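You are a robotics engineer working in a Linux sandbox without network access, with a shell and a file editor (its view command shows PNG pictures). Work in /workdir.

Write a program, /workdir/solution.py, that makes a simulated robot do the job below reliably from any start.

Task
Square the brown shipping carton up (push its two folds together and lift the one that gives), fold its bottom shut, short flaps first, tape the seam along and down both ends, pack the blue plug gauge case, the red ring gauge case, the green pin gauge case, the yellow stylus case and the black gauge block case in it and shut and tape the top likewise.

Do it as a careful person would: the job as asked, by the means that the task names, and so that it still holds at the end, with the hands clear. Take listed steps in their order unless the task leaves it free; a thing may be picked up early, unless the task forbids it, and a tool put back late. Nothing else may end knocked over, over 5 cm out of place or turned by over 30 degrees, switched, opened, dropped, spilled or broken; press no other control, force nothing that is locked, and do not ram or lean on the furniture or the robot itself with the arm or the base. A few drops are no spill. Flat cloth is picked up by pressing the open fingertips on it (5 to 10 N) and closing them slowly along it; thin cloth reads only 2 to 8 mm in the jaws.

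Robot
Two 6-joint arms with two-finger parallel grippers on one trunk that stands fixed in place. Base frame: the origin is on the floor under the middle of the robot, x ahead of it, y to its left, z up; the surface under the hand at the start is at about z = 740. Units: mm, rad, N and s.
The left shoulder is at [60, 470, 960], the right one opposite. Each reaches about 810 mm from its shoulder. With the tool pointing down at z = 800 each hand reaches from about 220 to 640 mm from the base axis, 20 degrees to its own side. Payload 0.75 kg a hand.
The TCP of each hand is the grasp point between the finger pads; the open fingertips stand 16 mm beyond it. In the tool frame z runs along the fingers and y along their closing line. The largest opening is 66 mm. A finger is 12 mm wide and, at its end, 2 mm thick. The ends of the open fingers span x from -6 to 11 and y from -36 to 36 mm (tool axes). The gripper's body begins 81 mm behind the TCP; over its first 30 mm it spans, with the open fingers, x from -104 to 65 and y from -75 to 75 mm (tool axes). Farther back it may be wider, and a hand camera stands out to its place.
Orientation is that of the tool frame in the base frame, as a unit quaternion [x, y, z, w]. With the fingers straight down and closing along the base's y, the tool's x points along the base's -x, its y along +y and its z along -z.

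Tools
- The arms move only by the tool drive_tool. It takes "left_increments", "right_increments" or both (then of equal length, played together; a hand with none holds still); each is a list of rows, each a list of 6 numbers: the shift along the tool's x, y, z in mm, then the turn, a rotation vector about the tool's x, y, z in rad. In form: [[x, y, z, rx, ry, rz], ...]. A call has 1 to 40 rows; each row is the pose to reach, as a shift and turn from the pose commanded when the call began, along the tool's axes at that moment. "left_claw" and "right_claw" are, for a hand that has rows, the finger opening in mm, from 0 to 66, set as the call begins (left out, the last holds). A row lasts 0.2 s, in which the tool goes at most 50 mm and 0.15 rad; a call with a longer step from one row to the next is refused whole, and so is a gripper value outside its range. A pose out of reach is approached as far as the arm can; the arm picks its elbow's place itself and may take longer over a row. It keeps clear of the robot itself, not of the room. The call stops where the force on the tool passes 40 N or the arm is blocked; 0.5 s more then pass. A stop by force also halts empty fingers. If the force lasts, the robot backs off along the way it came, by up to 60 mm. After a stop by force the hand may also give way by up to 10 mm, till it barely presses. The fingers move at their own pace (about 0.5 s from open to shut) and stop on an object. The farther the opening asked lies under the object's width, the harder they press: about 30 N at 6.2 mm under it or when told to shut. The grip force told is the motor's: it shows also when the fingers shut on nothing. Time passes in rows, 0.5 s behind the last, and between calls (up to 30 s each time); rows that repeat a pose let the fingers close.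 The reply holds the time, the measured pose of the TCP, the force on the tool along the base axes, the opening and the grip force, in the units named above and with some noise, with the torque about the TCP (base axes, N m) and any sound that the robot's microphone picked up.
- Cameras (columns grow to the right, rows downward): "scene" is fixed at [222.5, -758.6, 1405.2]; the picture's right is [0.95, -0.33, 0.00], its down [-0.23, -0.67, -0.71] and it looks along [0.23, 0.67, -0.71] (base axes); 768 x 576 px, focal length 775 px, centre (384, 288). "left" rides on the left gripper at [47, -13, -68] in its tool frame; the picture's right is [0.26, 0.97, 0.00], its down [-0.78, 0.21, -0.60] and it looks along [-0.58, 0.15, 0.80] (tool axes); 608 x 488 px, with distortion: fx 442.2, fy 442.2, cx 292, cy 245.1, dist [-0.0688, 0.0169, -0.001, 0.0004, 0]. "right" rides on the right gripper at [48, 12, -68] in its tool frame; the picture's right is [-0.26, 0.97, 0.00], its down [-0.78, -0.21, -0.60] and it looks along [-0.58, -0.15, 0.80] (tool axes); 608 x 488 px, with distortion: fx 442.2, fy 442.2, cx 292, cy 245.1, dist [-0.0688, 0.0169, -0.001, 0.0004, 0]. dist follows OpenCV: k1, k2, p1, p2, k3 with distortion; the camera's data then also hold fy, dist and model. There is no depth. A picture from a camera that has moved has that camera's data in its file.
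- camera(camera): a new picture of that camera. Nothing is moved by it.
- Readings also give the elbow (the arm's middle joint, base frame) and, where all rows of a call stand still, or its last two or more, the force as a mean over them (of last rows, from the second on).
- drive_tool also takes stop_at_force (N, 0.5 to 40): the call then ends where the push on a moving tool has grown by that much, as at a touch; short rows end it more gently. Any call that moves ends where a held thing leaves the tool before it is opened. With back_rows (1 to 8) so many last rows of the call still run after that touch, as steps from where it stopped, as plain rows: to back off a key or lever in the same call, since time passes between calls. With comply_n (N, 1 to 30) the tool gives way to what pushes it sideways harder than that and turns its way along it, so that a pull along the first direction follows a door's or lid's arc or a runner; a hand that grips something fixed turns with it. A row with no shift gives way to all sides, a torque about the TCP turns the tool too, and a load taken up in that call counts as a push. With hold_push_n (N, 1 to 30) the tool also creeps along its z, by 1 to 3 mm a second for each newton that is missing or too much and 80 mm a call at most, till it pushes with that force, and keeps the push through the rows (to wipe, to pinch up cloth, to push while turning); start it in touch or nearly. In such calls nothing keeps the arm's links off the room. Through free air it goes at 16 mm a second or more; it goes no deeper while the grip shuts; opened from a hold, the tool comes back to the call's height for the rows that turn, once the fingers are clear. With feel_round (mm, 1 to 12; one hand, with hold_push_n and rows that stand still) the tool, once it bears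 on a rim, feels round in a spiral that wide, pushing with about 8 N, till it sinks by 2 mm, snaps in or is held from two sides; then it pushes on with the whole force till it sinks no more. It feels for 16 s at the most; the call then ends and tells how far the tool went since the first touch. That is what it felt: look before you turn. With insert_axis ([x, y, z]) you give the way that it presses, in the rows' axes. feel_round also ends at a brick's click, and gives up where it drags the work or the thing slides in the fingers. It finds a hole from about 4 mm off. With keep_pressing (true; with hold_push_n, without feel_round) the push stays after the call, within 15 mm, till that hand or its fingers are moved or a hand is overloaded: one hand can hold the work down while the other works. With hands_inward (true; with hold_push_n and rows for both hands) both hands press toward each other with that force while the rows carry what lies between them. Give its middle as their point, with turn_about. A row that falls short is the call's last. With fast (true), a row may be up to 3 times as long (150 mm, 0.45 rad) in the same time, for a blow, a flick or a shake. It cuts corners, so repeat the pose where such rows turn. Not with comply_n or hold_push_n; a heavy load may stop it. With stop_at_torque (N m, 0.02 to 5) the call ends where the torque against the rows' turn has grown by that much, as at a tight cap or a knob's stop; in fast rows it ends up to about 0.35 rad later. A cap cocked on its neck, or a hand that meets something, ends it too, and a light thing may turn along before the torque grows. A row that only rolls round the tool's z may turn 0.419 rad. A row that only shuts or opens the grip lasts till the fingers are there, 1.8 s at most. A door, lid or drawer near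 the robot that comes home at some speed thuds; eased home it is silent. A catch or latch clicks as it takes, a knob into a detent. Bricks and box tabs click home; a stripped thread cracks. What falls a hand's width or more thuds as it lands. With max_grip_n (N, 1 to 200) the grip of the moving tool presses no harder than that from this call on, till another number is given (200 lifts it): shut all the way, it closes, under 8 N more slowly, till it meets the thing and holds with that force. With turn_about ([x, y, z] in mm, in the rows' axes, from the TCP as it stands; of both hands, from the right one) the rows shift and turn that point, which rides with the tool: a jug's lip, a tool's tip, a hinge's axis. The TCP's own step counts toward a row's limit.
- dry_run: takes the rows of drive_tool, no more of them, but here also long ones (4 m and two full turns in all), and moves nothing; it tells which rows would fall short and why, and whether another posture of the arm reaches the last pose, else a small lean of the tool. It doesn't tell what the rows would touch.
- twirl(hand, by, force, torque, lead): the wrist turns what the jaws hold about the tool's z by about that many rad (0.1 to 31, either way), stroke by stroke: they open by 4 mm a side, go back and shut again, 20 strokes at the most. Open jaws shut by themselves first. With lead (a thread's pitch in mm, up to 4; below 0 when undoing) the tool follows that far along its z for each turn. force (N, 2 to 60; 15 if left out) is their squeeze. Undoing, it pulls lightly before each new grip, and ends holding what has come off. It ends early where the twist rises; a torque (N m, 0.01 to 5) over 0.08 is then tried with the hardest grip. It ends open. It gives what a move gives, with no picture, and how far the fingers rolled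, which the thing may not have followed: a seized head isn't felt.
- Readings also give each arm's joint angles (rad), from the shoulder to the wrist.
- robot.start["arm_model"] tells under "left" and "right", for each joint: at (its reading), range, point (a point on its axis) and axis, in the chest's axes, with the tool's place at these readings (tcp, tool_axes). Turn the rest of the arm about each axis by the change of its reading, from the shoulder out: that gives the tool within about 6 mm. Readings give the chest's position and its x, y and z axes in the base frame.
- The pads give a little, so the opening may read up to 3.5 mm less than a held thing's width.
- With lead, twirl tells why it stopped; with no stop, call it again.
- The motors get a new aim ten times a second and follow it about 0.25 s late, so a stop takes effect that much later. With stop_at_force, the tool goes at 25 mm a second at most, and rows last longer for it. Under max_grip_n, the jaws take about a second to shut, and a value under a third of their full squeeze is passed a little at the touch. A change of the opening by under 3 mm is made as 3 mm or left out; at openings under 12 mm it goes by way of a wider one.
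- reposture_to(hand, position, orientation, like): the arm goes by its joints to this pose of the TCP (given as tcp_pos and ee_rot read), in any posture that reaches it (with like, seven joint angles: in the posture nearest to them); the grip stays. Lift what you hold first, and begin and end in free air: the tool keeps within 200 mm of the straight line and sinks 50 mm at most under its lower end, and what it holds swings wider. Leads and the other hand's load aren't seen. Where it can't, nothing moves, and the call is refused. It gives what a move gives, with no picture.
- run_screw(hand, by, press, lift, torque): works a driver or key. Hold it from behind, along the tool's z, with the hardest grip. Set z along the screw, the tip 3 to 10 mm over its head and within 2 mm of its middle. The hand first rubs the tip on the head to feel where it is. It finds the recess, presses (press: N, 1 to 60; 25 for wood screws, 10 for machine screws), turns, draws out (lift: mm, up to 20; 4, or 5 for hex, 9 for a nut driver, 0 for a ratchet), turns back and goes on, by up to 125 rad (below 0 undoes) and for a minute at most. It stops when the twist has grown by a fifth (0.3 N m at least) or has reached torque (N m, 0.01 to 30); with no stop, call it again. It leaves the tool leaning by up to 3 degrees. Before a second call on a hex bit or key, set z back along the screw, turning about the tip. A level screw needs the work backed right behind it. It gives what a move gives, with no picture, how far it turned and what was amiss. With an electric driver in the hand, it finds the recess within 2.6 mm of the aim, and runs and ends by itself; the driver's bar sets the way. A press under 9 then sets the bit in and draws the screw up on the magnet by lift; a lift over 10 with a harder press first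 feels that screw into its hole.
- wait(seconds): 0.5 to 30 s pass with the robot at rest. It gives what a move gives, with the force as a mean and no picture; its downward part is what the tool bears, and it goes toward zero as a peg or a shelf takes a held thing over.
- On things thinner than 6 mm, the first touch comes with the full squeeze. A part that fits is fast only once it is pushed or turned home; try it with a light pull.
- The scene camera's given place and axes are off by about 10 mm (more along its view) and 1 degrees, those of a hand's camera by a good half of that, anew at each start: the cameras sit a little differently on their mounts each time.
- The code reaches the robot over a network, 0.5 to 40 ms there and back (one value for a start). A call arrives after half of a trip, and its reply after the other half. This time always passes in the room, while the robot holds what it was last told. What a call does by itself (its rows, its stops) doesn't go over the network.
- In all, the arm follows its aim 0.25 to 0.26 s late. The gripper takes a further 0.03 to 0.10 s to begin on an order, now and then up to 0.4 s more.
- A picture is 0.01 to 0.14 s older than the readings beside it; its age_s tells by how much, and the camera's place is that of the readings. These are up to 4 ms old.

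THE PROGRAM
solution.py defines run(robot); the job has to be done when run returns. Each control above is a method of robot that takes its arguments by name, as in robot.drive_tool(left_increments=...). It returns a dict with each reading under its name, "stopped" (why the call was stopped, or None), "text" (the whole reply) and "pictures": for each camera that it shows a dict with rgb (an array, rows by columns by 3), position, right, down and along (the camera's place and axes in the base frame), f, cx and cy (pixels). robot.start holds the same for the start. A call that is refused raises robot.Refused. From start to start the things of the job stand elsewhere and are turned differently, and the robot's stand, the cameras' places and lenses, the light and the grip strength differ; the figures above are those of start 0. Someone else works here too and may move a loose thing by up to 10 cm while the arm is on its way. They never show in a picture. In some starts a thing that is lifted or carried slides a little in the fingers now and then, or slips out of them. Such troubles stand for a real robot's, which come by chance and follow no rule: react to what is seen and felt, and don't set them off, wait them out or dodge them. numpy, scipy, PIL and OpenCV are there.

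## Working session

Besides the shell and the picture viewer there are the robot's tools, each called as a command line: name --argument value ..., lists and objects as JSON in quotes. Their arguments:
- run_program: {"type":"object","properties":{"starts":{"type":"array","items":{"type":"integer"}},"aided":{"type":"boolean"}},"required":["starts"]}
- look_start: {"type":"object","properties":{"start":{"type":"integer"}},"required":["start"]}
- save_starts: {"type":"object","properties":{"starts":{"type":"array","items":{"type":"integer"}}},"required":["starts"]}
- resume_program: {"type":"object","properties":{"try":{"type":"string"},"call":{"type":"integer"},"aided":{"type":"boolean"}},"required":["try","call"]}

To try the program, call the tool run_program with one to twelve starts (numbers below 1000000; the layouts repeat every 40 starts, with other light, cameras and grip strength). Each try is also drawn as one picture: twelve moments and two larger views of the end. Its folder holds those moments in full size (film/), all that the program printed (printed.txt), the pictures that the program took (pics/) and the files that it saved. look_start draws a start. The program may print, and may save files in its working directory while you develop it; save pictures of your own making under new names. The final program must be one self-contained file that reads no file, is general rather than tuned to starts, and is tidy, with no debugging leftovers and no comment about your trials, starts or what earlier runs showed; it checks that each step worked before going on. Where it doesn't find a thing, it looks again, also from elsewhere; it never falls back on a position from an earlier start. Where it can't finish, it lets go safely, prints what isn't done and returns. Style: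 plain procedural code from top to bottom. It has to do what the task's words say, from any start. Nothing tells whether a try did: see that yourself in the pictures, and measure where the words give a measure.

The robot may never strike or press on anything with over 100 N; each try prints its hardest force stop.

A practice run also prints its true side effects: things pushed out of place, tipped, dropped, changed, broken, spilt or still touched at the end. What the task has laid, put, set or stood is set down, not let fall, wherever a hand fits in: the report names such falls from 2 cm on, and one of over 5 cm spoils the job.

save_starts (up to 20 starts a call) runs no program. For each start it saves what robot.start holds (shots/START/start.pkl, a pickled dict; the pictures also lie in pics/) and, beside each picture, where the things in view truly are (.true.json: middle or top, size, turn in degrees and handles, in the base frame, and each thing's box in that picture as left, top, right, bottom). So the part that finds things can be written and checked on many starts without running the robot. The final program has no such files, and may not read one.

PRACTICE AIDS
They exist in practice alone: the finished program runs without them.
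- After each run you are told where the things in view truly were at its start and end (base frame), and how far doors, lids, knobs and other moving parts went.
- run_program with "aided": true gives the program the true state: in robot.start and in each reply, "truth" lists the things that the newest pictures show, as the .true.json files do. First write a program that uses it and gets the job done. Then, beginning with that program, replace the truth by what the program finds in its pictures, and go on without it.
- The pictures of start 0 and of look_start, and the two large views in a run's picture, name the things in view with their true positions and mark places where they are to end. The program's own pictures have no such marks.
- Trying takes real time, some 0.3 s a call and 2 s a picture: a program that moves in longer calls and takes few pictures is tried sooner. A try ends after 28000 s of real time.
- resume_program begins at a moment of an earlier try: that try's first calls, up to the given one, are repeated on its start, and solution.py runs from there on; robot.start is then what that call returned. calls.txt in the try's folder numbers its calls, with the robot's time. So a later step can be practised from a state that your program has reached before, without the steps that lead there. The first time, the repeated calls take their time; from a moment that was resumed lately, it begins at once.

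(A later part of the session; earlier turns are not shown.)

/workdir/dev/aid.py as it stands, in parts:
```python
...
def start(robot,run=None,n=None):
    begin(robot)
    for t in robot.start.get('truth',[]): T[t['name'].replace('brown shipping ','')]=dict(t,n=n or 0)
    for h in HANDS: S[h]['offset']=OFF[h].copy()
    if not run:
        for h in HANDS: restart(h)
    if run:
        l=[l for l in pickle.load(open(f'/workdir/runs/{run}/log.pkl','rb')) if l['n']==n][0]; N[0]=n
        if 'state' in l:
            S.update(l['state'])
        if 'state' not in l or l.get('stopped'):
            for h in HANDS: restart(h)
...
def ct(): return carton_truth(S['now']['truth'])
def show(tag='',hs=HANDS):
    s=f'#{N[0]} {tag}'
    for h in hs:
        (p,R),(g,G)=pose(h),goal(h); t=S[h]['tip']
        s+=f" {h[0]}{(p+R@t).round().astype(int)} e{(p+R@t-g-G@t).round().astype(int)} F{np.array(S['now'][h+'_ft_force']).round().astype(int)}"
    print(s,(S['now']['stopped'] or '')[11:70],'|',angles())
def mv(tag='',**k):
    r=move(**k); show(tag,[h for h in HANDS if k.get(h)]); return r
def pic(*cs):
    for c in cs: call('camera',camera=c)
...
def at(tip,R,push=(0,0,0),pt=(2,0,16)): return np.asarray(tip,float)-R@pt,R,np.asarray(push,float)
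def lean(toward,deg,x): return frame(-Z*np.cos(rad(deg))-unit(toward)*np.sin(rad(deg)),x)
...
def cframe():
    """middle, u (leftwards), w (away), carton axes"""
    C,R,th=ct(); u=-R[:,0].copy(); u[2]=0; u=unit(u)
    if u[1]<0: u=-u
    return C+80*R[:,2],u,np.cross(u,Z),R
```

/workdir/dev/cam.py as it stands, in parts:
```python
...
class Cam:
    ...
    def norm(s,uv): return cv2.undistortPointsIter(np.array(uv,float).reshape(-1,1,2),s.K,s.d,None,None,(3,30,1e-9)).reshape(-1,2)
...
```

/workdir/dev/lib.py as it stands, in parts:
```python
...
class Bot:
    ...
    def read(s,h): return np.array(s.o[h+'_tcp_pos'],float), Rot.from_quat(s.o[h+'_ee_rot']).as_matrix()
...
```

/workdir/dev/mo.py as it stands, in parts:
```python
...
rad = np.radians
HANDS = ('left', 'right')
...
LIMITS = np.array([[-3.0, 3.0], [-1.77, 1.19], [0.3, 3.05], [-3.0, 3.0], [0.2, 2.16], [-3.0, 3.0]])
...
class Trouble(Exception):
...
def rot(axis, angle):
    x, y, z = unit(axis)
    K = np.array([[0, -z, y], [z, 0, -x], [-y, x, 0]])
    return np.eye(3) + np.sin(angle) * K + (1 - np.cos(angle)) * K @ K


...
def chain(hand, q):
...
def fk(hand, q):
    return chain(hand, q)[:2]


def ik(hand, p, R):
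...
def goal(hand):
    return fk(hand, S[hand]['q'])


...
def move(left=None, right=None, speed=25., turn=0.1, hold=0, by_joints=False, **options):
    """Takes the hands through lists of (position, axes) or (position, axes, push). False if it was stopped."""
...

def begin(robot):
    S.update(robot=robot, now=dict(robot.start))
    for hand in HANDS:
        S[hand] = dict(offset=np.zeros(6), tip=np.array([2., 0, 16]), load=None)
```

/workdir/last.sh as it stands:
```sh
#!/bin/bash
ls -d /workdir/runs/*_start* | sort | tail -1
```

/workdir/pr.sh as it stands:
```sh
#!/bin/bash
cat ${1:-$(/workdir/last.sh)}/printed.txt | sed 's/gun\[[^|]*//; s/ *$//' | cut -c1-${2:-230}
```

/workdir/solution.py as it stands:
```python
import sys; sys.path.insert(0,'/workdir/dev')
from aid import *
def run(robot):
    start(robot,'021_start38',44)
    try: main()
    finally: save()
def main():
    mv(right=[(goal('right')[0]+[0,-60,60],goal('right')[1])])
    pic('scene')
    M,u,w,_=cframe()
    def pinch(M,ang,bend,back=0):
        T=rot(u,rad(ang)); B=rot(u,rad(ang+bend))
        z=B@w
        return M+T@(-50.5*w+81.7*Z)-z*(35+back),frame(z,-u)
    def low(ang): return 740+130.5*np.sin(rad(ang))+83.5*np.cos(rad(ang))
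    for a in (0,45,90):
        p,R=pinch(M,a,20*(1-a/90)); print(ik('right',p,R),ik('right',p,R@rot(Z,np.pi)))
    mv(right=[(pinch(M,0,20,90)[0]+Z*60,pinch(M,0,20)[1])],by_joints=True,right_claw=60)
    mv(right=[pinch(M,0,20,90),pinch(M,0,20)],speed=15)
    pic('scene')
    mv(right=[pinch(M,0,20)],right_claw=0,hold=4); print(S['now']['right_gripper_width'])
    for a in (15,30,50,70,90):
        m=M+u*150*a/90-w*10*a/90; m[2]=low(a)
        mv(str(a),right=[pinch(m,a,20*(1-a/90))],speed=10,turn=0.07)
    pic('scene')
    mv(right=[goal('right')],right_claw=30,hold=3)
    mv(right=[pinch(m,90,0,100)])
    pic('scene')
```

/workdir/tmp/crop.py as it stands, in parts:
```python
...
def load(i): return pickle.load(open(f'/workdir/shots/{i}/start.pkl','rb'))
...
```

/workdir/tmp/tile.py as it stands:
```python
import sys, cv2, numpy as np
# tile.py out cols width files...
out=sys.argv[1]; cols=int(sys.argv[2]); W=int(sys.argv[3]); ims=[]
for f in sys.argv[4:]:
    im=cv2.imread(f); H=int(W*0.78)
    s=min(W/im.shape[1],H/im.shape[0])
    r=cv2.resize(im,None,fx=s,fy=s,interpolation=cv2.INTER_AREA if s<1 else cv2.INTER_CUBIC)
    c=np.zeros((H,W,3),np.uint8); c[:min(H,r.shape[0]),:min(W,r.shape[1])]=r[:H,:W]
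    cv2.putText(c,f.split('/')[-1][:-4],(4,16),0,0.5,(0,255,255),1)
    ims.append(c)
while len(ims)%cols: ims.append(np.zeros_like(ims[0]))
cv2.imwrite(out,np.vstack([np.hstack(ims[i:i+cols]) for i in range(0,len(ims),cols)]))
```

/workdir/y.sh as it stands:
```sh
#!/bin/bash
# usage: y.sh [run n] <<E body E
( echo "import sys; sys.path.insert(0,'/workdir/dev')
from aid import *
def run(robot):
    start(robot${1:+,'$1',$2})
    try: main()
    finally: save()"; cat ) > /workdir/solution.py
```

View /workdir/tmp/a.png

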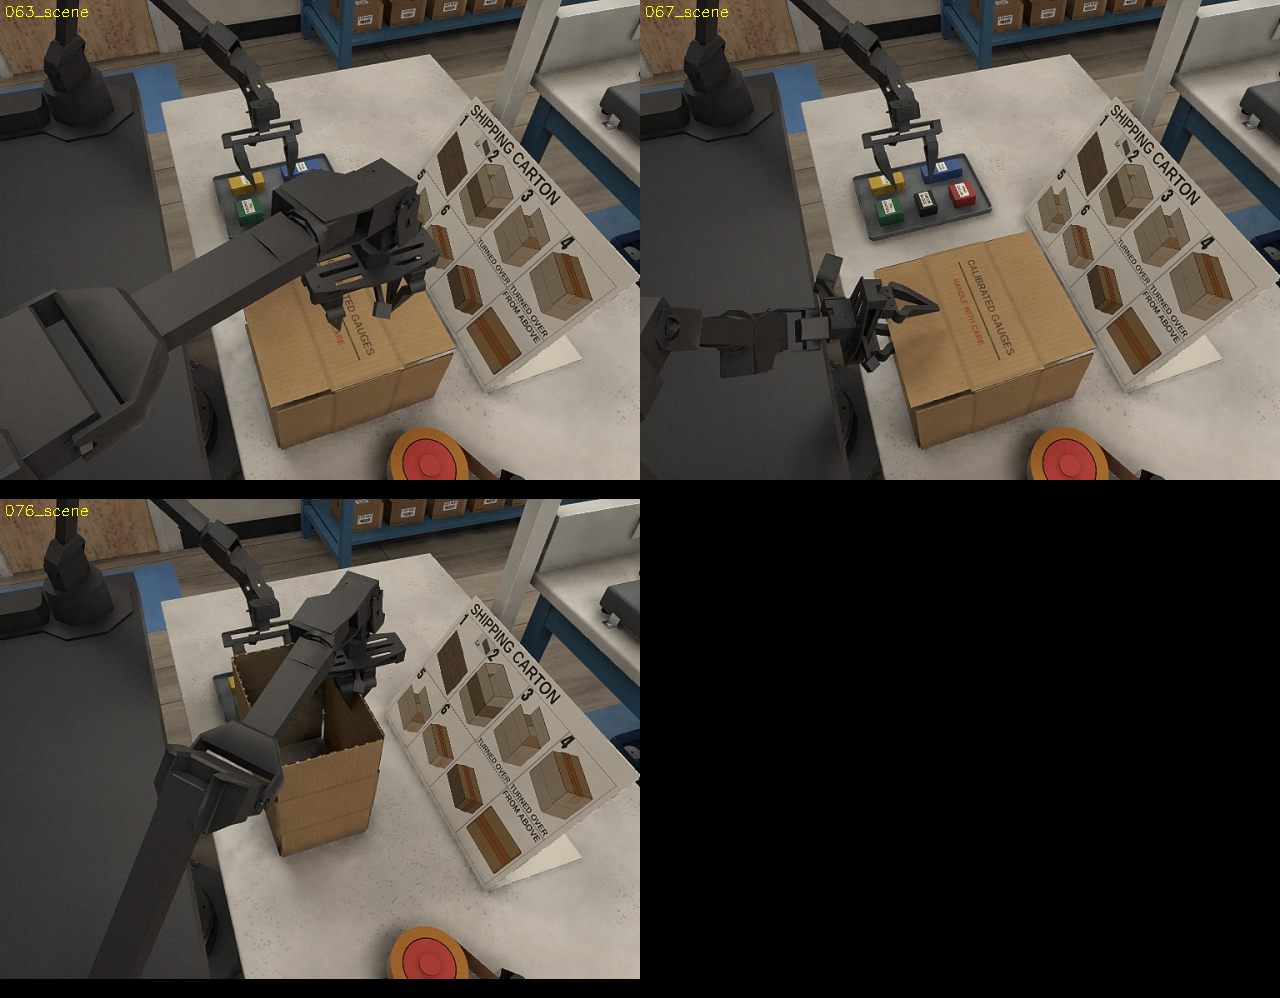

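```bash
cd /workdir
./y.sh 026_start38 59 <<'E'
def main():
    pic('scene')
    M,u,w,_=cframe()
    p,R=goal('right')
    mv(right=[(p+[-10,0,45],rot(u,rad(-15))@R),(p+[-25,0,90],rot(u,rad(-35))@R)],right_claw=50)
    H=M+Z*47
    def tip(h,a,r=62,out=0,tilt=None):
        o=u if h=='left' else -u
        d=Z*np.cos(rad(a))-o*np.sin(rad(a)); n=o*np.cos(rad(a))+Z*np.sin(rad(a))
        t=tilt or np.interp(a,[0,60,135],[60,45,20])
        return at(H+o*116.7+d*r+n*(2+out),lean(o,t,-o),pt=(3+6*np.interp(a,[30,45],[1,-1]),0,16))
    def both(*a,**k): return {h:[tip(h,*a,**k)] for h in HANDS}
    print([ik(h,*tip(h,a)[:2]) for h in HANDS for a in (0,135)])
    k=both(0,110,50); mv(**k,by_joints=True,left_claw=0,right_claw=0)
    mv(**both(0,62,15))
    for a in (0,20,40,60,80,100):
        mv(str(a),**both(a),speed=10)
    pic('scene')
    mv(**both(100,out=30),speed=10)
    mv(**both(100,out=70),speed=10)
    for a in (100,120,135,142):
        mv(str(a),**both(a),speed=10)
    pic('scene')
    mv(**both(100),speed=10)
    mv(**both(60),speed=10)
    mv(**both(20,110))
    pic('scene')
E
```

```text
(no output)
```

resume_program --try "runs/026_start38" --call 59 --aided true

```text
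start 38: the program ran to its end; ended at 111 s after 24 calls; force stops 1, the hardest at 40 N; side effects: none; picture: runs/027_start38/film.png
truly, at the start (base frame, mm): brown shipping carton middle [410.0, -100.0, 742.0], turned -90.0 degrees; blue plug gauge case middle [492.0, 206.0, 758.0], turned -90.0 degrees; brown shipping carton inside top [365.0, -100.0, 823.0], turned -90.0 degrees; red ring gauge case middle [512.0, 120.0, 759.0], turned -90.0 degrees; green pin gauge case middle [350.0, 120.0, 760.0], turned -90.0 degrees; yellow stylus case middle [365.0, 206.0, 757.0], turned -90.0 degrees; black gauge block case middle [430.0, 120.0, 758.0], turned -90.0 degrees; grey outgoing tray middle [430.0, 160.0, 748.0], turned -90.0 degrees; brown shipping carton left bottom flap middle [323.0, -65.0, 748.0], turned to 0.0 degrees (shut 90.0, open 0.0); brown shipping carton front bottom flap middle [319.0, -100.0, 742.0], turned to 0.0 degrees (shut 90.0, open 0.0); brown shipping carton left wall middle [410.0, -65.0, 748.0], turned to 2.0 degrees (shut 90.0, open 0.0); brown shipping carton back bottom flap middle [319.0, -260.0, 751.0], turned to 0.0 degrees (shut 90.0, open 0.0); brown shipping carton back wall middle [410.0, -260.0, 751.0], turned to 178.0 degrees (shut 90.0, open 0.0); brown shipping carton right bottom flap middle [323.0, -295.0, 745.0], turned to -0.0 degrees (shut 90.0, open 0.0); brown shipping carton left top flap middle [497.0, -65.0, 748.0], turned to 0.0 degrees (shut 90.0, open 0.0); brown shipping carton front top flap middle [501.0, -100.0, 742.0], turned to 0.0 degrees (shut 90.0, open 0.0)
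truly, at the end (base frame, mm): brown shipping carton middle [334.0, -155.0, 871.0], turned -110.0 degrees; blue plug gauge case middle [492.0, 206.0, 758.0], turned -90.0 degrees; brown shipping carton inside top [411.0, -182.0, 916.0], turned -110.0 degrees; green pin gauge case middle [350.0, 120.0, 760.0], turned -90.0 degrees; yellow stylus case middle [365.0, 206.0, 757.0], turned -90.0 degrees; black gauge block case middle [430.0, 120.0, 758.0], turned -90.0 degrees; brown shipping carton front bottom flap middle [333.0, -154.0, 963.0], turned to -0.7 degrees (shut 90.0, open 0.0); brown shipping carton right bottom flap middle [377.0, -275.0, 955.0], turned to 24.9 degrees (shut 90.0, open 0.0); brown shipping carton back bottom flap middle [490.0, -207.0, 963.0], turned to -1.3 degrees (shut 90.0, open 0.0); brown shipping carton left bottom flap middle [451.0, -70.0, 959.0], turned to -0.5 degrees (shut 90.0, open 0.0); brown shipping carton back wall middle [489.0, -207.0, 871.0], turned to 89.1 degrees (shut 90.0, open 0.0); brown shipping carton left wall middle [450.0, -71.0, 871.0], turned to 90.9 degrees (shut 90.0, open 0.0); brown shipping carton right wall middle [372.0, -291.0, 871.0], turned to 90.9 degrees (shut 90.0, open 0.0); brown shipping carton front top flap middle [336.0, -155.0, 780.0], turned to 3.3 degrees (shut 90.0, open 0.0); brown shipping carton back top flap middle [488.0, -207.0, 780.0], turned to 1.1 degrees (shut 90.0, open 0.0); brown shipping carton right top flap middle [372.0, -290.0, 784.0], turned to 0.6 degrees (shut 90.0, open 0.0)
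truly, parts that move: brown shipping carton left bottom flap turns from 90 (shut) to 0 (open) degrees: 0 at the start, -0.5 to 1.8 on the way, -0.5 at the end; brown shipping carton front bottom flap turns from 90 (shut) to 0 (open) degrees: 0 at the start, -10.8 to 1.1 on the way, -0.7 at the end; brown shipping carton left wall turns from 90 (shut) to 0 (open) degrees: 2 at the start, 2 to 110.5 on the way, 90.9 at the end; brown shipping carton back bottom flap turns from 90 (shut) to 0 (open) degrees: 0 at the start, -13.2 to 1.8 on the way, -1.3 at the end; brown shipping carton back wall turns from 90 (shut) to 0 (open) degrees: 178 at the start, 69.5 to 178 on the way, 89.1 at the end; brown shipping carton right bottom flap turns from 90 (shut) to 0 (open) degrees: -0 at the start, -1.5 to 49.8 on the way, 24.9 at the end; brown shipping carton left top flap turns from 90 (shut) to 0 (open) degrees: 0 at the start, 0 to 0.6 on the way, 0.6 at the end; brown shipping carton front top flap turns from 90 (shut) to 0 (open) degrees: 0 at the start, 0 to 16.6 on the way, 3.3 at the end
 886] r[  4  10 -26]
#75 100 l[400 -46 911] e[0 0 0] F[-2  2 -2] r[ 405 -136  945] e[0 0 1] F[-3  0  2]  | BTF=6 LW=94 RBF=49 M[ 406 -205  884] r[  7   0 -28]
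#76 120 l[400 -40 889] e[ 0  0 -2] F[-6  8 -1] r[ 402 -155  893] e[0 1 2] F[0 0 6]  | LW=92 RBF=38 M[ 407 -186  872] r[  0   0 -24]
#77 135 l[399 -31 875] e[ 0  1 -3] F[-6  8 -1] r[ 403 -162  881] e[0 3 4] F[-4 -2  4]  | FTF=3 LW=91 RBF=47 M[ 404 -189  876] r[  2   0 -24]
#78 142 l[399 -25 871] e[ 0  0 -1] F[  8 -10   0] r[ 402 -168  875] e[0 2 3] F[-1  2  7]  | FTF=3 LW=93 RBF=48 M[ 401 -201  871] r[  0   0 -21]
#80  l[401 -45 911] e[ 1  2 -1] F[ 8 -8  0] r[ 401 -149  909] e[-1  0 -3] F[ 5  3 -1]  | FTF=3 LW=93 RBF=30 M[ 407 -182  871] r[  0   0 -21]
#81  l[399 -37 954] e[-1  0 -1] F[ 6 -6  0] r[ 401 -158  952] e[-1  0 -2] F[6 3 0]  | FTF=3 LW=91 RBF=25 M[ 411 -182  871] r[  0   0 -20]
#82  l[ 399  -13 1016] e[ 0  0 -1] F[ 5 -6  1] r[ 401 -183 1012] e[-1  0 -5] F[ 2  0 -3]  | FTF=3 LW=91 RBF=25 M[ 411 -182  871] r[  0   0 -20]
```

```bash
cd /workdir; ./pr.sh | head -32; python3 tmp/tile.py tmp/a.png 2 560 $(./last.sh)/pics/*scene.png
```

```text
#61  r[ 467  -94 1029] e[ 0  1 -4] F[4 8 3]  | LW=90 M[401 -98 871] r[0 0 1]
[array([0.7, 0.3, 1.7, 1.3, 0.8, 1.4]), array([0.9, 0.8, 1. , 0.2, 1.1, 2.4]), array([0.2, 0.1, 2. , 1.2, 1.2, 1.1]), array([0.6, 0.3, 1.8, 0.4, 0.9, 1.9])]
#62  l[ 398   75 1022] e[ 0  0 -1] F[-2  0 -2] r[ 405 -270 1021] e[ 0  0 -2] F[8 1 0]  | LW=83 M[ 434 -165  871] r[  0   0 -30]
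#63  l[399  41 973] e[ 0  2 -1] F[-4  4  0] r[ 409 -233  997] e[ 6  2 23] F[ 4  0 24]  | BTF=-5 FTF=7 LW=83 RBF=12 M[ 427 -161  871] r[  0   0 -30]
#64 0 l[398  26 972] e[ 0  1 -3] F[-6  4  0] r[ 410 -221  994] e[ 6 -1 20] F[-6 -6 18]  | BTF=-8 FTF=11 LW=84 RBF=19 M[ 422 -158  871] r[  0   0 -30]
#65 20 l[399   4 970] e[ 0  1 -2] F[-4  4  0] r[ 407 -201  985] e[ 4 -2 13] F[ 0 -3  6]  | FTF=17 LW=87 RBF=28 M[ 413 -154  870] r[  0  -1 -30]
#66 40 l[401 -18 967] e[ 2  2 -1] F[-6  7  0] r[ 406 -177  974] e[ 3 -1  6] F[-3 -4  6]  | FTF=13 LW=95 RBF=36 M[ 407 -158  870] r[  0  -1 -33]
#67 60 l[405 -36 959] e[5 2 4] F[-6  8  3] r[ 404 -159  959] e[2 0 4] F[-3 -4  4]  | FBF=-6 FTF=5 LW=101 RBF=40 M[ 405 -175  871] r[  0   0 -36]
#68 80 l[407 -42 944] e[ 7  4 10] F[-7 12  5] r[ 409 -153  946] e[ 7 -3 12] F[-3 -8 14]  | FBF=-11 LW=105 RBF=41 M[ 405 -183  871] r[  0   0 -36]
#69 100 l[406 -46 924] e[ 6  1 12] F[-6 10  6] r[ 414 -152  935] e[12 -3 23] F[ -8 -10  18]  | FBF=-5 LW=110 RBF=19 M[ 404 -189  871] r[  0   0 -36]
#71  l[401 -52 945] e[1 0 3] F[-5  8  0] r[ 403 -144  944] e[1 0 3] F[-2 -2 -3]  | LW=102 RBF=18 M[ 404 -189  882] r[  3   7 -31]
#72  l[400 -59 978] e[ 0  0 -3] F[-8  9  0] r[ 402 -138  978] e[ 1 -1 -3] F[ 2  0 -4]  | LW=100 RBF=18 M[ 406 -190  886] r[  4  10 -26]
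#75 100 l[400 -46 911] e[0 0 0] F[-2  2 -2] r[ 405 -136  945] e[0 0 1] F[-3  0  2]  | BTF=6 LW=94 RBF=49 M[ 406 -205  884] r[  7   0 -28]
#76 120 l[400 -40 889] e[ 0  0 -2] F[-6  8 -1] r[ 402 -155  893] e[0 1 2] F[0 0 6]  | LW=92 RBF=38 M[ 407 -186  872] r[  0   0 -24]
#77 135 l[399 -31 875] e[ 0  1 -3] F[-6  8 -1] r[ 403 -162  881] e[0 3 4] F[-4 -2  4]  | FTF=3 LW=91 RBF=47 M[ 404 -189  876] r[  2   0 -24]
#78 142 l[399 -25 871] e[ 0  0 -1] F[  8 -10   0] r[ 402 -168  875] e[0 2 3] F[-1  2  7]  | FTF=3 LW=93 RBF=48 M[ 401 -201  871] r[  0   0 -21]
#80  l[401 -45 911] e[ 1  2 -1] F[ 8 -8  0] r[ 401 -149  909] e[-1  0 -3] F[ 5  3 -1]  | FTF=3 LW=93 RBF=30 M[ 407 -182  871] r[  0   0 -21]
#81  l[399 -37 954] e[-1  0 -1] F[ 6 -6  0] r[ 401 -158  952] e[-1  0 -2] F[6 3 0]  | FTF=3 LW=91 RBF=25 M[ 411 -182  871] r[  0   0 -20]
#82  l[ 399  -13 1016] e[ 0  0 -1] F[ 5 -6  1] r[ 401 -183 1012] e[-1  0 -5] F[ 2  0 -3]  | FTF=3 LW=91 RBF=25 M[ 411 -182  871] r[  0   0 -20]
```

View /workdir/tmp/a.png

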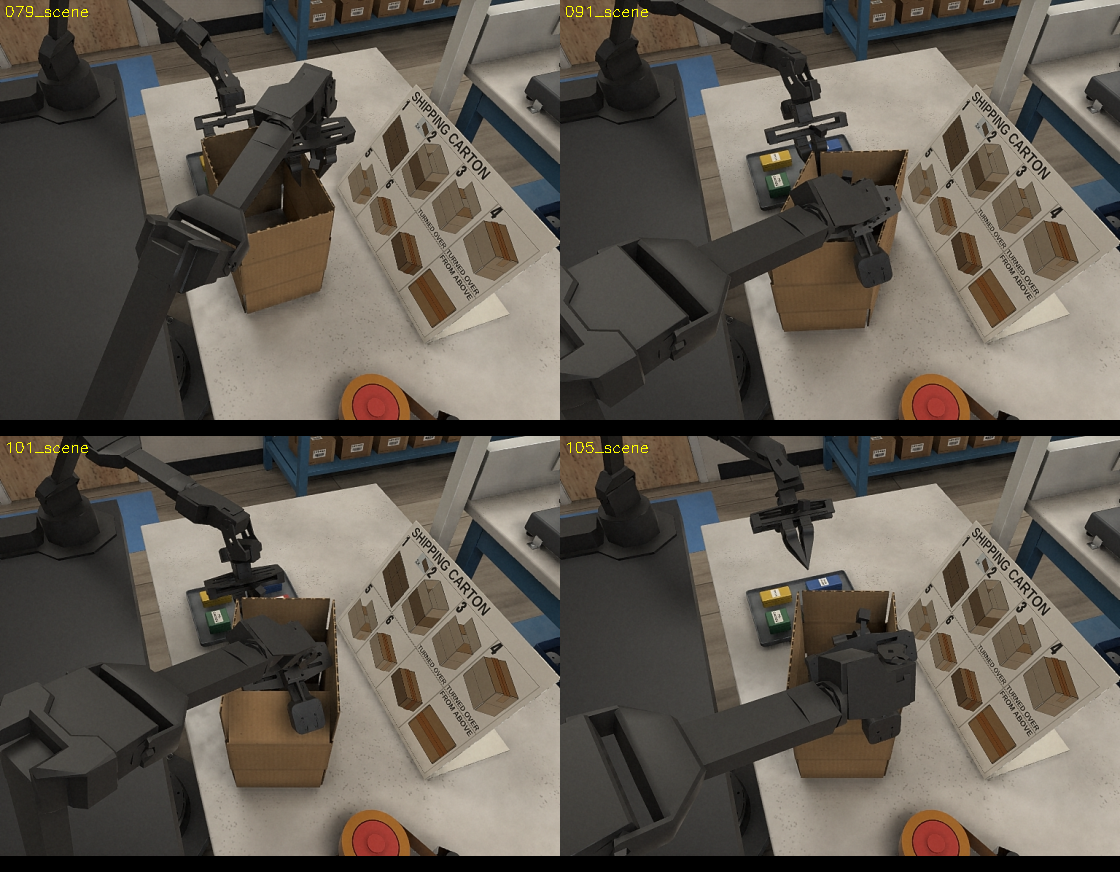

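```bash
cd /workdir; python3 - <<'E'
import json,glob
for f in sorted(glob.glob('shots/38/pics/*.true.json')):
    d=json.load(open(f)); d=d if isinstance(d,list) else d.get('things',d)
    for t in d:
        if 'flap' not in t['name'] and 'wall' not in t['name']: print(f[-16:-10],{k:v for k,v in t.items() if k!='box'})
    print()
E
sed -n 1,200p dev/lib.py | grep -n "def carton_truth" -A22; grep -n "OFF" dev/lib.py | head -3
```

```text
0_left {'name': 'brown shipping carton', 'centre': [410.0, -100.0, 742.0], 'size': [230.0, 101.0, 4.0], 'yaw': -90.0, 'tilt': 0, 'foot_top_z': [740.0, 743.0]}
0_left {'name': 'blue plug gauge case', 'centre': [492.0, 206.0, 758.0], 'size': [36.0, 90.0, 28.0], 'yaw': -90.0, 'tilt': 0, 'foot_top_z': [744.0, 772.0]}
0_left {'name': 'brown shipping carton inside', 'top': [365.0, -100.0, 823.0], 'size': [218.0, 148.0], 'yaw': -90.0}
0_left {'name': 'red ring gauge case', 'centre': [512.0, 120.0, 759.0], 'size': [48.0, 48.0, 30.0], 'yaw': -90.0, 'tilt': 0, 'foot_top_z': [744.0, 774.0]}
0_left {'name': 'green pin gauge case', 'centre': [350.0, 120.0, 760.0], 'size': [48.0, 52.0, 32.0], 'yaw': -90.0, 'tilt': 0, 'foot_top_z': [744.0, 776.0]}
0_left {'name': 'yellow stylus case', 'centre': [365.0, 206.0, 757.0], 'size': [36.0, 75.0, 26.0], 'yaw': -90.0, 'tilt': 0, 'foot_top_z': [744.0, 770.0]}
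0_left {'name': 'black gauge block case', 'centre': [430.0, 120.0, 758.0], 'size': [50.0, 40.0, 28.0], 'yaw': -90.0, 'tilt': 0, 'foot_top_z': [744.0, 772.0]}
0_left {'name': 'grey outgoing tray', 'centre': [430.0, 160.0, 748.0], 'size': [190.0, 270.0, 16.0], 'yaw': -90.0, 'tilt': 0, 'foot_top_z': [740.0, 756.0]}

_right {'name': 'brown shipping carton', 'centre': [410.0, -100.0, 742.0], 'size': [230.0, 101.0, 4.0], 'yaw': -90.0, 'tilt': 0, 'foot_top_z': [740.0, 743.0]}
_right {'name': 'blue plug gauge case', 'centre': [492.0, 206.0, 758.0], 'size': [36.0, 90.0, 28.0], 'yaw': -90.0, 'tilt': 0, 'foot_top_z': [744.0, 772.0]}
_right {'name': 'brown shipping carton inside', 'top': [365.0, -100.0, 823.0], 'size': [218.0, 148.0], 'yaw': -90.0}
_right {'name': 'red ring gauge case', 'centre': [512.0, 120.0, 759.0], 'size': [48.0, 48.0, 30.0], 'yaw': -90.0, 'tilt': 0, 'foot_top_z': [744.0, 774.0]}
_right {'name': 'green pin gauge case', 'centre': [350.0, 120.0, 760.0], 'size': [48.0, 52.0, 32.0], 'yaw': -90.0, 'tilt': 0, 'foot_top_z': [744.0, 776.0]}
_right {'name': 'yellow stylus case', 'centre': [365.0, 206.0, 757.0], 'size': [36.0, 75.0, 26.0], 'yaw': -90.0, 'tilt': 0, 'foot_top_z': [744.0, 770.0]}
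_right {'name': 'black gauge block case', 'centre': [430.0, 120.0, 758.0], 'size': [50.0, 40.0, 28.0], 'yaw': -90.0, 'tilt': 0, 'foot_top_z': [744.0, 772.0]}
_right {'name': 'grey outgoing tray', 'centre': [430.0, 160.0, 748.0], 'size': [190.0, 270.0, 16.0], 'yaw': -90.0, 'tilt': 0, 'foot_top_z': [740.0, 756.0]}

_scene {'name': 'brown shipping carton', 'centre': [410.0, -100.0, 742.0], 'size': [230.0, 101.0, 4.0], 'yaw': -90.0, 'tilt': 0, 'foot_top_z': [740.0, 743.0]}
_scene {'name': 'blue plug gauge case', 'centre': [492.0, 206.0, 758.0], 'size': [36.0, 90.0, 28.0], 'yaw': -90.0, 'tilt': 0, 'foot_top_z': [744.0, 772.0]}
_scene {'name': 'brown shipping carton inside', 'top': [365.0, -100.0, 823.0], 'size': [218.0, 148.0], 'yaw': -90.0}
_scene {'name': 'red ring gauge case', 'centre': [512.0, 120.0, 759.0], 'size': [48.0, 48.0, 30.0], 'yaw': -90.0, 'tilt': 0, 'foot_top_z': [744.0, 774.0]}
_scene {'name': 'green pin gauge case', 'centre': [350.0, 120.0, 760.0], 'size': [48.0, 52.0, 32.0], 'yaw': -90.0, 'tilt': 0, 'foot_top_z': [744.0, 776.0]}
_scene {'name': 'yellow stylus case', 'centre': [365.0, 206.0, 757.0], 'size': [36.0, 75.0, 26.0], 'yaw': -90.0, 'tilt': 0, 'foot_top_z': [744.0, 770.0]}
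_scene {'name': 'black gauge block case', 'centre': [430.0, 120.0, 758.0], 'size': [50.0, 40.0, 28.0], 'yaw': -90.0, 'tilt': 0, 'foot_top_z': [744.0, 772.0]}
_scene {'name': 'grey outgoing tray', 'centre': [430.0, 160.0, 748.0], 'size': [190.0, 270.0, 16.0], 'yaw': -90.0, 'tilt': 0, 'foot_top_z': [740.0, 756.0]}

103:def carton_truth(things):
104-    """origin = middle of the front wall's inner face; columns: a (to the right wall), b (to the top), c (to the back wall)"""
105-    T={t['name'].replace('brown shipping carton','').strip():t for t in things if 'carton' in t['name']}
106-    th=None
107-    for k in ('left wall','right wall','back wall'):
108-        if k in T: th=rad(T[k]['now'] if k!='back wall' else 180-T[k]['now'])
109-    def model(th):
110-        d=np.array([np.cos(th),0,np.sin(th)]); n=np.array([np.sin(th),0,-np.cos(th)])
111-        Wl={'front':(np.zeros(3),Z),'right':(115*X+80*d,-n),'back':(160*d,-Z),'left':(-115*X+80*d,n)}
112-        A=[];B=[]
113-        for k,t in T.items():
114-            w=k.split()
115-            if k=='': A.append(-1.5*Z);B.append(t['centre'])
116-            elif k=='inside': pass
117-            elif w[1]=='wall': m,i=Wl[w[0]]; A.append(m-1.5*i);B.append(t['centre'])
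118-            else:
119-                m,i=Wl[w[0]]; s=1 if w[1]=='top' else -1; f=rad(t['now'])
120-                pv=m-1.5*i+s*Y*(50.5 if w[0] in('front','back') else 47)
121-                A+=[pv,pv+40*(np.cos(f)*s*Y+np.sin(f)*i)]; B+=[t['pivot'],t['centre']]
122-        A=np.array(A);B=np.array(B,float)
123-        U,S,V=np.linalg.svd((B-B.mean(0)).T@(A-A.mean(0))); R=U@np.diag([1,1,np.linalg.det(U@V)])@V
124-        p=B.mean(0)-R@A.mean(0)
125-        return np.abs(A@R.T+p-B).max(),p,R,th
6:OFF={'left':np.radians([0.33,0.1,0.1,-0.97,-0.47,0.]),'right':np.radians([0.47,0.0,-0.2,-1.53,0.37,0.42])}
14:        a,A=fk(h,q0); c,C=fk(h,q0+sg*OFF[h]); return p+c-a,C@A.T@R,q0
15:    return (*fk(h,q+sg*OFF[h]),q)
```

```bash
cd /workdir; python3 - <<'E'
s=open('dev/mo.py').read()
s=s.replace('''def begin(robot):
    S.update(robot=robot, now=dict(robot.start))
    for hand in HANDS:
        S[hand] = dict(offset=np.zeros(6), tip=np.array([2., 0, 16]), load=None)''','''def balls(hand, q):
    """Spheres (x, y, z, radius) that wrap the hand, its load and the forearm."""
    p, R, points, _ = chain(hand, q)
    half = S['now'][hand + '_gripper_width'] / 2
    local = np.array([[2, s * (half + out), z, r] for s in (-1, 1) for out, z, r in ((2, 8, 9), (8, -20, 17), (12, -50, 22))]
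                     + HAND_BALLS + S[hand]['held'], float)
    forearm = [np.r_[points[3] + t * (points[2] - points[3]), 45] for t in (0.25, 0.5, 0.75, 1)]
    return np.vstack([np.c_[p + local[:, :3] @ R.T, local[:, 3]], forearm])


def gaps(hand, q, other):
    B = balls(hand, q)
    out = [np.linalg.norm(B[:, None, :3] - other[:, :3], axis=2) - other[:, 3]]
    for centre, axes, half in S['things'].values():
        d = np.abs((B[:, :3] - centre) @ axes) - half
        out.append((np.linalg.norm(np.maximum(d, 0), axis=1) + np.minimum(d.max(axis=1), 0))[:, None])
    return np.hstack(out) - B[:, 3:]


def travel(hand, p, R, *_, **options):
    """Takes one hand to a pose round everything that is known to stand in the way."""
    name = HANDS[hand == 'left']
    other = balls(name, S[name]['q'])
    first, last = S[hand]['q'], ik(hand, p, R)
    need = np.minimum(np.minimum(gaps(hand, first, other), gaps(hand, last, other)) - 4, 25)

    def length(a, b):
        return np.abs((b - a) * [450, 450, 350, 120, 220, 90]).sum()

    def free(a, b):
        steps = np.linspace(0, 1, int(length(a, b) / 30) + 3)[1:]
        return all((gaps(hand, a + t * (b - a), other) >= need).all() for t in steps[np.argsort(np.abs(steps - 0.5))])

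    rng = np.random.default_rng(0)
    nodes, ways = [first], [[]]
    ends, backs = [last], [[last]]
    way = [last] if free(first, last) else None
    for spread in np.repeat([0.15, 0.3, 0.5, 0.8], 4):
        if way:
            break
        tries = first + rng.uniform(-0.1, 1.1, (25, 1)) * (last - first) + rng.normal(size=(25, 6)) * spread - [0, spread / 2, 0, 0, 0, 0]
        for q in sorted(np.clip(tries, LIMITS[:, 0] + 0.05, LIMITS[:, 1] - 0.05), key=lambda q: length(first, q) + length(q, last)):
            if (gaps(hand, q, other) < need).any():
                continue
            i, j = (next((k for k in np.argsort([length(n, q) for n in tree])[:3] if free(tree[k], q)), None) for tree in (nodes, ends))
            if i is not None and j is not None:
                way = ways[i] + [q] + backs[j]
                break
            if i is not None:
                nodes.append(q), ways.append(ways[i] + [q])
            if j is not None:
                ends.append(q), backs.append([q] + backs[j])
    if not way:
        raise Trouble(f'no free way for the {hand} arm')
    return move(**{hand: [fk(hand, q) for q in way]}, by_joints=True, **options)


def begin(robot):
    S.update(robot=robot, now=dict(robot.start), things={})
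    for hand in HANDS:
        S[hand] = dict(offset=np.zeros(6), tip=np.array([2., 0, 16]), load=None, held=[])''')
s=s.replace('''S = {}
''','''HAND_BALLS = [[0, -55, -88, 33], [0, 55, -88, 33], [0, 0, -88, 40], [48, 0, -84, 28], [-65, 0, -117, 33], [-102, 0, -117, 35],
              [0, 0, -145, 42], [0, 0, -200, 48]]
S = {}
''',1)
open('dev/mo.py','w').write(s)
s=open('dev/aid.py').read()
s=s.replace("S.update(l['state'])","for k,v in l['state'].items(): S[k]=dict(S[k],**v) if k in HANDS else v")
s+='''def boxes(carton=True):
    th=S['things']
    th['table']=(np.array([500,0,640.]),np.eye(3),np.array([900,1500,100.]))
    th['plate']=(np.array([0,0,783.]),np.eye(3),np.array([195,700,50.]))
    for k,n,top in (('tray','grey outgoing tray',778),('gun','red tape gun',798)):
        if n in T and T[n]['centre'][2]<780:
            t=T[n]; th[k]=(np.r_[t['centre'][:2],740],rot(Z,rad(t['yaw'])),np.r_[np.array(t['size'][:2])/2,top-740])
    th['card']=(np.array([720,-170,873.]),rot(Y,rad(37)),np.array([5,220,170.]))
    if carton:
        C,R,_=ct(); th['carton']=(C+80*R[:,2],R,np.array([120,132,85.]))
def go(tag,h,pose_,**k):
    r=travel(h,*pose_,**k); show(tag,[h]); return r
'''
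open('dev/aid.py','w').write(s)
E
python3 - <<'E'
import pickle
L=pickle.load(open('/workdir/runs/026_start38/log.pkl','rb'))
import glob
for r in ('011_start38','021_start38','026_start38'):
  for l in pickle.load(open(f'/workdir/runs/{r}/log.pkl','rb')):
    ts=[t for t in l.get('truth',[]) if 'gun' in t['name'] or 'leaf' in t['name']]
    if ts: print(r,ts); break
E
./y.sh 026_start38 59 <<'E'
def main():
    pic('scene')
    M,u,w,_=cframe(); boxes()
    p,R=goal('right')
    mv(right=[(p+[-10,0,45],rot(u,rad(-15))@R),(p+[-25,0,90],rot(u,rad(-35))@R)],right_claw=50)
    mv(right=[goal('right')],right_claw=0,left=[goal('left')],left_claw=0,hold=2)
    H=M+Z*47
    def tip(h,a,r=62,out=0,tilt=None):
        o=u if h=='left' else -u
        d=Z*np.cos(rad(a))-o*np.sin(rad(a)); n=o*np.cos(rad(a))+Z*np.sin(rad(a))
        t=tilt or np.interp(a,[0,60,135],[60,45,20])
        return at(H+o*116.7+d*r+n*(2+out),lean(o,t,-o),pt=(3+6*np.interp(a,[30,45],[1,-1]),0,16))
    def both(*a,**k): return {h:[tip(h,*a,**k)] for h in HANDS}
    for h in HANDS: go('',h,tip(h,0,62,30))
    for a in (0,20,40,60,80,100):
        mv(str(a),**both(a),speed=10)
    pic('scene')
    mv(**both(100,out=30),speed=10)
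    mv(**both(100,out=60),speed=10)
    for a in (100,120):
        mv(str(a),**both(a),speed=10)
    mv(**both(60),speed=10)
    for a in (100,135,142):
        mv(str(a),**both(a),speed=10)
    pic('scene')
    mv(**both(100),speed=10)
    mv(**both(60),speed=10)
    mv(**both(20,110))
    pic('scene')
E
```

```text
011_start38 [{'name': 'red tape gun', 'centre': [435.0, -470.0, 769.0], 'size': [307.0, 125.0, 58.0], 'yaw': 0.0, 'tilt': 0, 'foot_top_z': [740.0, 798.0], 'handles': [[341.0, -487.0, 769.0]]}]
021_start38 [{'name': 'red tape gun', 'centre': [434.0, -471.0, 769.0], 'size': [307.0, 125.0, 58.0], 'yaw': 0.0, 'tilt': 0, 'foot_top_z': [740.0, 798.0], 'handles': [[341.0, -488.0, 769.0]]}]
026_start38 [{'name': 'red tape gun', 'centre': [434.0, -471.0, 769.0], 'size': [307.0, 125.0, 58.0], 'yaw': 0.0, 'tilt': 0, 'foot_top_z': [740.0, 798.0], 'handles': [[341.0, -488.0, 769.0]]}]
```

resume_program --try "runs/026_start38" --call 59 --aided true

```text
start 38: the program ran to its end; ended at 122 s after 26 calls; force stops 0; side effects: none; picture: runs/028_start38/film.png
truly, at the start (base frame, mm): brown shipping carton middle [410.0, -100.0, 742.0], turned -90.0 degrees; blue plug gauge case middle [492.0, 206.0, 758.0], turned -90.0 degrees; brown shipping carton inside top [365.0, -100.0, 823.0], turned -90.0 degrees; red ring gauge case middle [512.0, 120.0, 759.0], turned -90.0 degrees; green pin gauge case middle [350.0, 120.0, 760.0], turned -90.0 degrees; yellow stylus case middle [365.0, 206.0, 757.0], turned -90.0 degrees; black gauge block case middle [430.0, 120.0, 758.0], turned -90.0 degrees; grey outgoing tray middle [430.0, 160.0, 748.0], turned -90.0 degrees; brown shipping carton left bottom flap middle [323.0, -65.0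, 748.0], turned to 0.0 degrees (shut 90.0, open 0.0); brown shipping carton front bottom flap middle [319.0, -100.0, 742.0], turned to 0.0 degrees (shut 90.0, open 0.0); brown shipping carton left wall middle [410.0, -65.0, 748.0], turned to 2.0 degrees (shut 90.0, open 0.0); brown shipping carton back bottom flap middle [319.0, -260.0, 751.0], turned to 0.0 degrees (shut 90.0, open 0.0); brown shipping carton back wall middle [410.0, -260.0, 751.0], turned to 178.0 degrees (shut 90.0, open 0.0); brown shipping carton right bottom flap middle [323.0, -295.0, 745.0], turned to -0.0 degrees (shut 90.0, open 0.0); brown shipping carton left top flap middle [497.0, -65.0, 748.0], turned to 0.0 degrees (shut 90.0, open 0.0); brown shipping carton front top flap middle [501.0, -100.0, 742.0], turned to 0.0 degrees (shut 90.0, open 0.0)
truly, at the end (base frame, mm): brown shipping carton middle [318.0, -63.0, 871.0], turned -89.0 degrees; blue plug gauge case middle [492.0, 206.0, 758.0], turned -90.0 degrees; brown shipping carton inside top [400.0, -62.0, 916.0], turned -89.0 degrees; red ring gauge case middle [512.0, 120.0, 759.0], turned -90.0 degrees; yellow stylus case middle [365.0, 206.0, 757.0], turned -90.0 degrees; brown shipping carton left bottom flap middle [398.0, 15.0, 934.0], turned to 67.1 degrees (shut 90.0, open 0.0); brown shipping carton right bottom flap middle [402.0, -141.0, 926.0], turned to 78.4 degrees (shut 90.0, open 0.0); brown shipping carton front bottom flap middle [318.0, -63.0, 963.0], turned to 0.3 degrees (shut 90.0, open 0.0); brown shipping carton back bottom flap middle [481.0, -66.0, 963.0], turned to 0.6 degrees (shut 90.0, open 0.0); brown shipping carton right wall middle [402.0, -181.0, 871.0], turned to 88.2 degrees (shut 90.0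, open 0.0); brown shipping carton left wall middle [399.0, 53.0, 871.0], turned to 88.2 degrees (shut 90.0, open 0.0); brown shipping carton back wall middle [482.0, -66.0, 871.0], turned to 91.8 degrees (shut 90.0, open 0.0); brown shipping carton left top flap middle [399.0, 52.0, 784.0], turned to 1.0 degrees (shut 90.0, open 0.0); brown shipping carton front top flap middle [319.0, -63.0, 780.0], turned to 1.3 degrees (shut 90.0, open 0.0); brown shipping carton back top flap middle [482.0, -66.0, 780.0], turned to -0.2 degrees (shut 90.0, open 0.0); grey outgoing tray middle [430.0, 160.0, 748.0], turned -90.0 degrees
truly, parts that move: brown shipping carton left bottom flap turns from 90 (shut) to 0 (open) degrees: 0 at the start, 0 to 117.7 on the way, 67.1 at the end; brown shipping carton front bottom flap turns from 90 (shut) to 0 (open) degrees: 0 at the start, 0 to 1 on the way, 0.3 at the end; brown shipping carton left wall turns from 90 (shut) to 0 (open) degrees: 2 at the start, 2 to 89.8 on the way, 88.2 at the end; brown shipping carton back bottom flap turns from 90 (shut) to 0 (open) degrees: 0 at the start, 0 to 1 on the way, 0.6 at the end; brown shipping carton back wall turns from 90 (shut) to 0 (open) degrees: 178 at the start, 90.2 to 178 on the way, 91.8 at the end; brown shipping carton right bottom flap turns from 90 (shut) to 0 (open) degrees: -0 at the start, -0 to 139.8 on the way, 78.4 at the end; brown shipping carton left top flap turns from 90 (shut) to 0 (open) degrees: 0 at the start, 0 to 1 on the way, 1 at the end; brown shipping carton front top flap turns from 90 (shut) to 0 (open) degrees: 0 at the start, 0 to 1.8 on the way, 1.3 at the end
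] F[-6  0  7]  | LBF=96 LW=88 RBF=134 M[398 -56 871] r[0 0 2]
#77  l[400 -37 954] e[ 0  1 -1] F[ 7 -7  0] r[ 401 -158  952] e[-1  0 -3] F[6 4 0]  | LBF=57 LW=88 RBF=69 M[399 -54 871] r[0 0 1]
#78 100 l[400 -47 913] e[0 0 1] F[-6  7  1] r[ 404 -146  918] e[2 3 6] F[-3 -2  5]  | LBF=81 LW=88 RBF=104 M[400 -50 871] r[0 0 2]
#79 135 l[395 -38 881] e[-5 -6  4] F[-5  2  1] r[ 403 -150  904] e[ 1 15 26] F[-6  4 18]  | LBF=104 LW=88 RBF=138 M[398 -50 871] r[0 0 2]
#80 142 l[393 -33 876] e[-6 -7  3] F[  6 -14  -1] r[ 404 -154  900] e[ 2 16 27] F[ 2  7 16]  | LBF=117 LW=87 RBF=140 M[398 -56 876] r[3 0 2]
#82  l[401 -46 913] e[1 1 1] F[ 7 -9  1] r[ 402 -148  912] e[0 1 0] F[ 5  5 -1]  | LBF=89 LW=88 RBF=110 M[401 -64 871] r[0 0 0]
#83  l[400 -38 953] e[ 0  0 -1] F[ 7 -7  0] r[ 402 -159  952] e[ 0  0 -2] F[ 6  3 -1]  | LBF=67 LW=88 RBF=78 M[400 -62 871] r[0 0 1]
#84  l[ 400  -13 1014] e[ 0  0 -3] F[ 6 -6  1] r[ 401 -185 1011] e[-2 -2 -6] F[ 1  1 -3]  | LBF=67 LW=88 RBF=78 M[400 -62 871] r[0 0 1]
```

```bash
cd /workdir; ./pr.sh | head -20
```

```text
#61  r[ 467  -94 1029] e[ 0  1 -4] F[5 8 3]  | LW=90 M[401 -98 871] r[0 0 1]
#62  l[399  83 852] e[0 0 1] F[-1  0 -1] r[ 466  -94 1030] e[ 0  1 -3] F[ 2  2 -2]  | LW=90 M[401 -98 871] r[0 0 1]
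#63  l[399  55 975] e[1 0 1] F[ 0  0 -3]  | LW=90 M[401 -98 871] r[0 0 1]
#65  r[ 405 -251  974] e[ 1  0 -1] F[1 0 3]  | LW=90 M[401 -98 871] r[0 0 1]
#66 0 l[398  25 972] e[ 0  1 -2] F[-5  5  0] r[ 404 -221  973] e[ 1 -1 -2] F[-5 -2  0]  | LW=90 M[401 -97 871] r[0 0 1]
#67 20 l[403   7 971] e[ 4  3 -1] F[-5  9  1] r[ 407 -204  968] e[ 4 -5 -4] F[ 0 -6 -1]  | LBF=18 LW=90 RBF=18 M[401 -97 871] r[0 0 1]
#68 40 l[405 -15 965] e[ 5  5 -3] F[-5 11 -1] r[ 407 -182  966] e[ 4 -6 -2] F[-5 -7  0]  | LBF=41 LW=89 RBF=36 M[401 -93 871] r[0 0 1]
#69 60 l[404 -34 956] e[5 4 1] F[-5 10  1] r[ 406 -164  956] e[ 4 -6  1] F[-5 -7  2]  | LBF=59 LW=89 RBF=56 M[401 -92 871] r[0 0 1]
#70 80 l[404 -44 936] e[4 2 2] F[-6  9  1] r[ 406 -153  937] e[ 4 -3  2] F[-4 -6  4]  | LBF=78 LW=89 RBF=77 M[401 -92 871] r[0 0 1]
#71 100 l[403 -46 915] e[3 1 3] F[-6  8  2] r[ 405 -150  915] e[ 3 -1  3] F[-4 -3  3]  | LBF=97 LW=89 RBF=98 M[400 -92 871] r[0 0 1]
#73  l[402 -51 940] e[ 2  1 -2] F[-2  5 -2] r[ 403 -145  940] e[ 1 -1 -2] F[ 0 -1 -3]  | LBF=76 LW=89 RBF=76 M[400 -92 871] r[0 0 1]
#74  l[400 -57 969] e[ 0  0 -2] F[-7  9 -3] r[ 402 -140  969] e[ 0 -1 -2] F[ 0  0 -4]  | LBF=48 LW=88 RBF=55 M[400 -88 871] r[0 0 1]
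#75 100 l[396 -53 923] e[-4 -6 11] F[  4 -11   5] r[ 401 -144  918] e[-1  5  6] F[1 4 8]  | LBF=77 LW=88 RBF=99 M[398 -63 871] r[0 0 2]
#76 120 l[395 -46 894] e[-5 -6  3] F[-6  2  0] r[ 403 -148  899] e[1 7 8] F[-6  0  7]  | LBF=96 LW=88 RBF=134 M[398 -56 871] r[0 0 2]
#77  l[400 -37 954] e[ 0  1 -1] F[ 7 -7  0] r[ 401 -158  952] e[-1  0 -3] F[6 4 0]  | LBF=57 LW=88 RBF=69 M[399 -54 871] r[0 0 1]
#78 100 l[400 -47 913] e[0 0 1] F[-6  7  1] r[ 404 -146  918] e[2 3 6] F[-3 -2  5]  | LBF=81 LW=88 RBF=104 M[400 -50 871] r[0 0 2]
#79 135 l[395 -38 881] e[-5 -6  4] F[-5  2  1] r[ 403 -150  904] e[ 1 15 26] F[-6  4 18]  | LBF=104 LW=88 RBF=138 M[398 -50 871] r[0 0 2]
#80 142 l[393 -33 876] e[-6 -7  3] F[  6 -14  -1] r[ 404 -154  900] e[ 2 16 27] F[ 2  7 16]  | LBF=117 LW=87 RBF=140 M[398 -56 876] r[3 0 2]
#82  l[401 -46 913] e[1 1 1] F[ 7 -9  1] r[ 402 -148  912] e[0 1 0] F[ 5  5 -1]  | LBF=89 LW=88 RBF=110 M[401 -64 871] r[0 0 0]
#83  l[400 -38 953] e[ 0  0 -1] F[ 7 -7  0] r[ 402 -159  952] e[ 0  0 -2] F[ 6  3 -1]  | LBF=67 LW=88 RBF=78 M[400 -62 871] r[0 0 1]
```

```bash
cd /workdir
./y.sh 028_start38 85 <<'E'
def main():
    pic('scene')
    M,u,w,_=cframe(); boxes()
    H=M+Z*50.5
    def tip(h,a,r=60,out=0):
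        o=-w if h=='left' else w
        d=Z*np.cos(rad(a))-o*np.sin(rad(a)); n=o*np.cos(rad(a))+Z*np.sin(rad(a))
        R=lean(u-0.5*w,45,-u) if h=='left' else lean(-u,25,u)
        return at(H+o*81.7+d*r+n*(3+out)+u*(10 if h=='left' else -10),R)
    def both(*a,**k): return {h:[tip(h,*a,**k)] for h in HANDS}
    for h in HANDS: go('',h,tip(h,0,60,35))
    for a in (0,15,30,45,60,75,85,92):
        if not mv(str(a),**both(a),speed=10): break
        if a==30: pic('scene')
    pic('scene')
    mv(**both(60),speed=10)
    mv(**both(30),speed=10)
    mv(**both(20,110,20))
    pic('scene')
E
```

```text
(no output)
```

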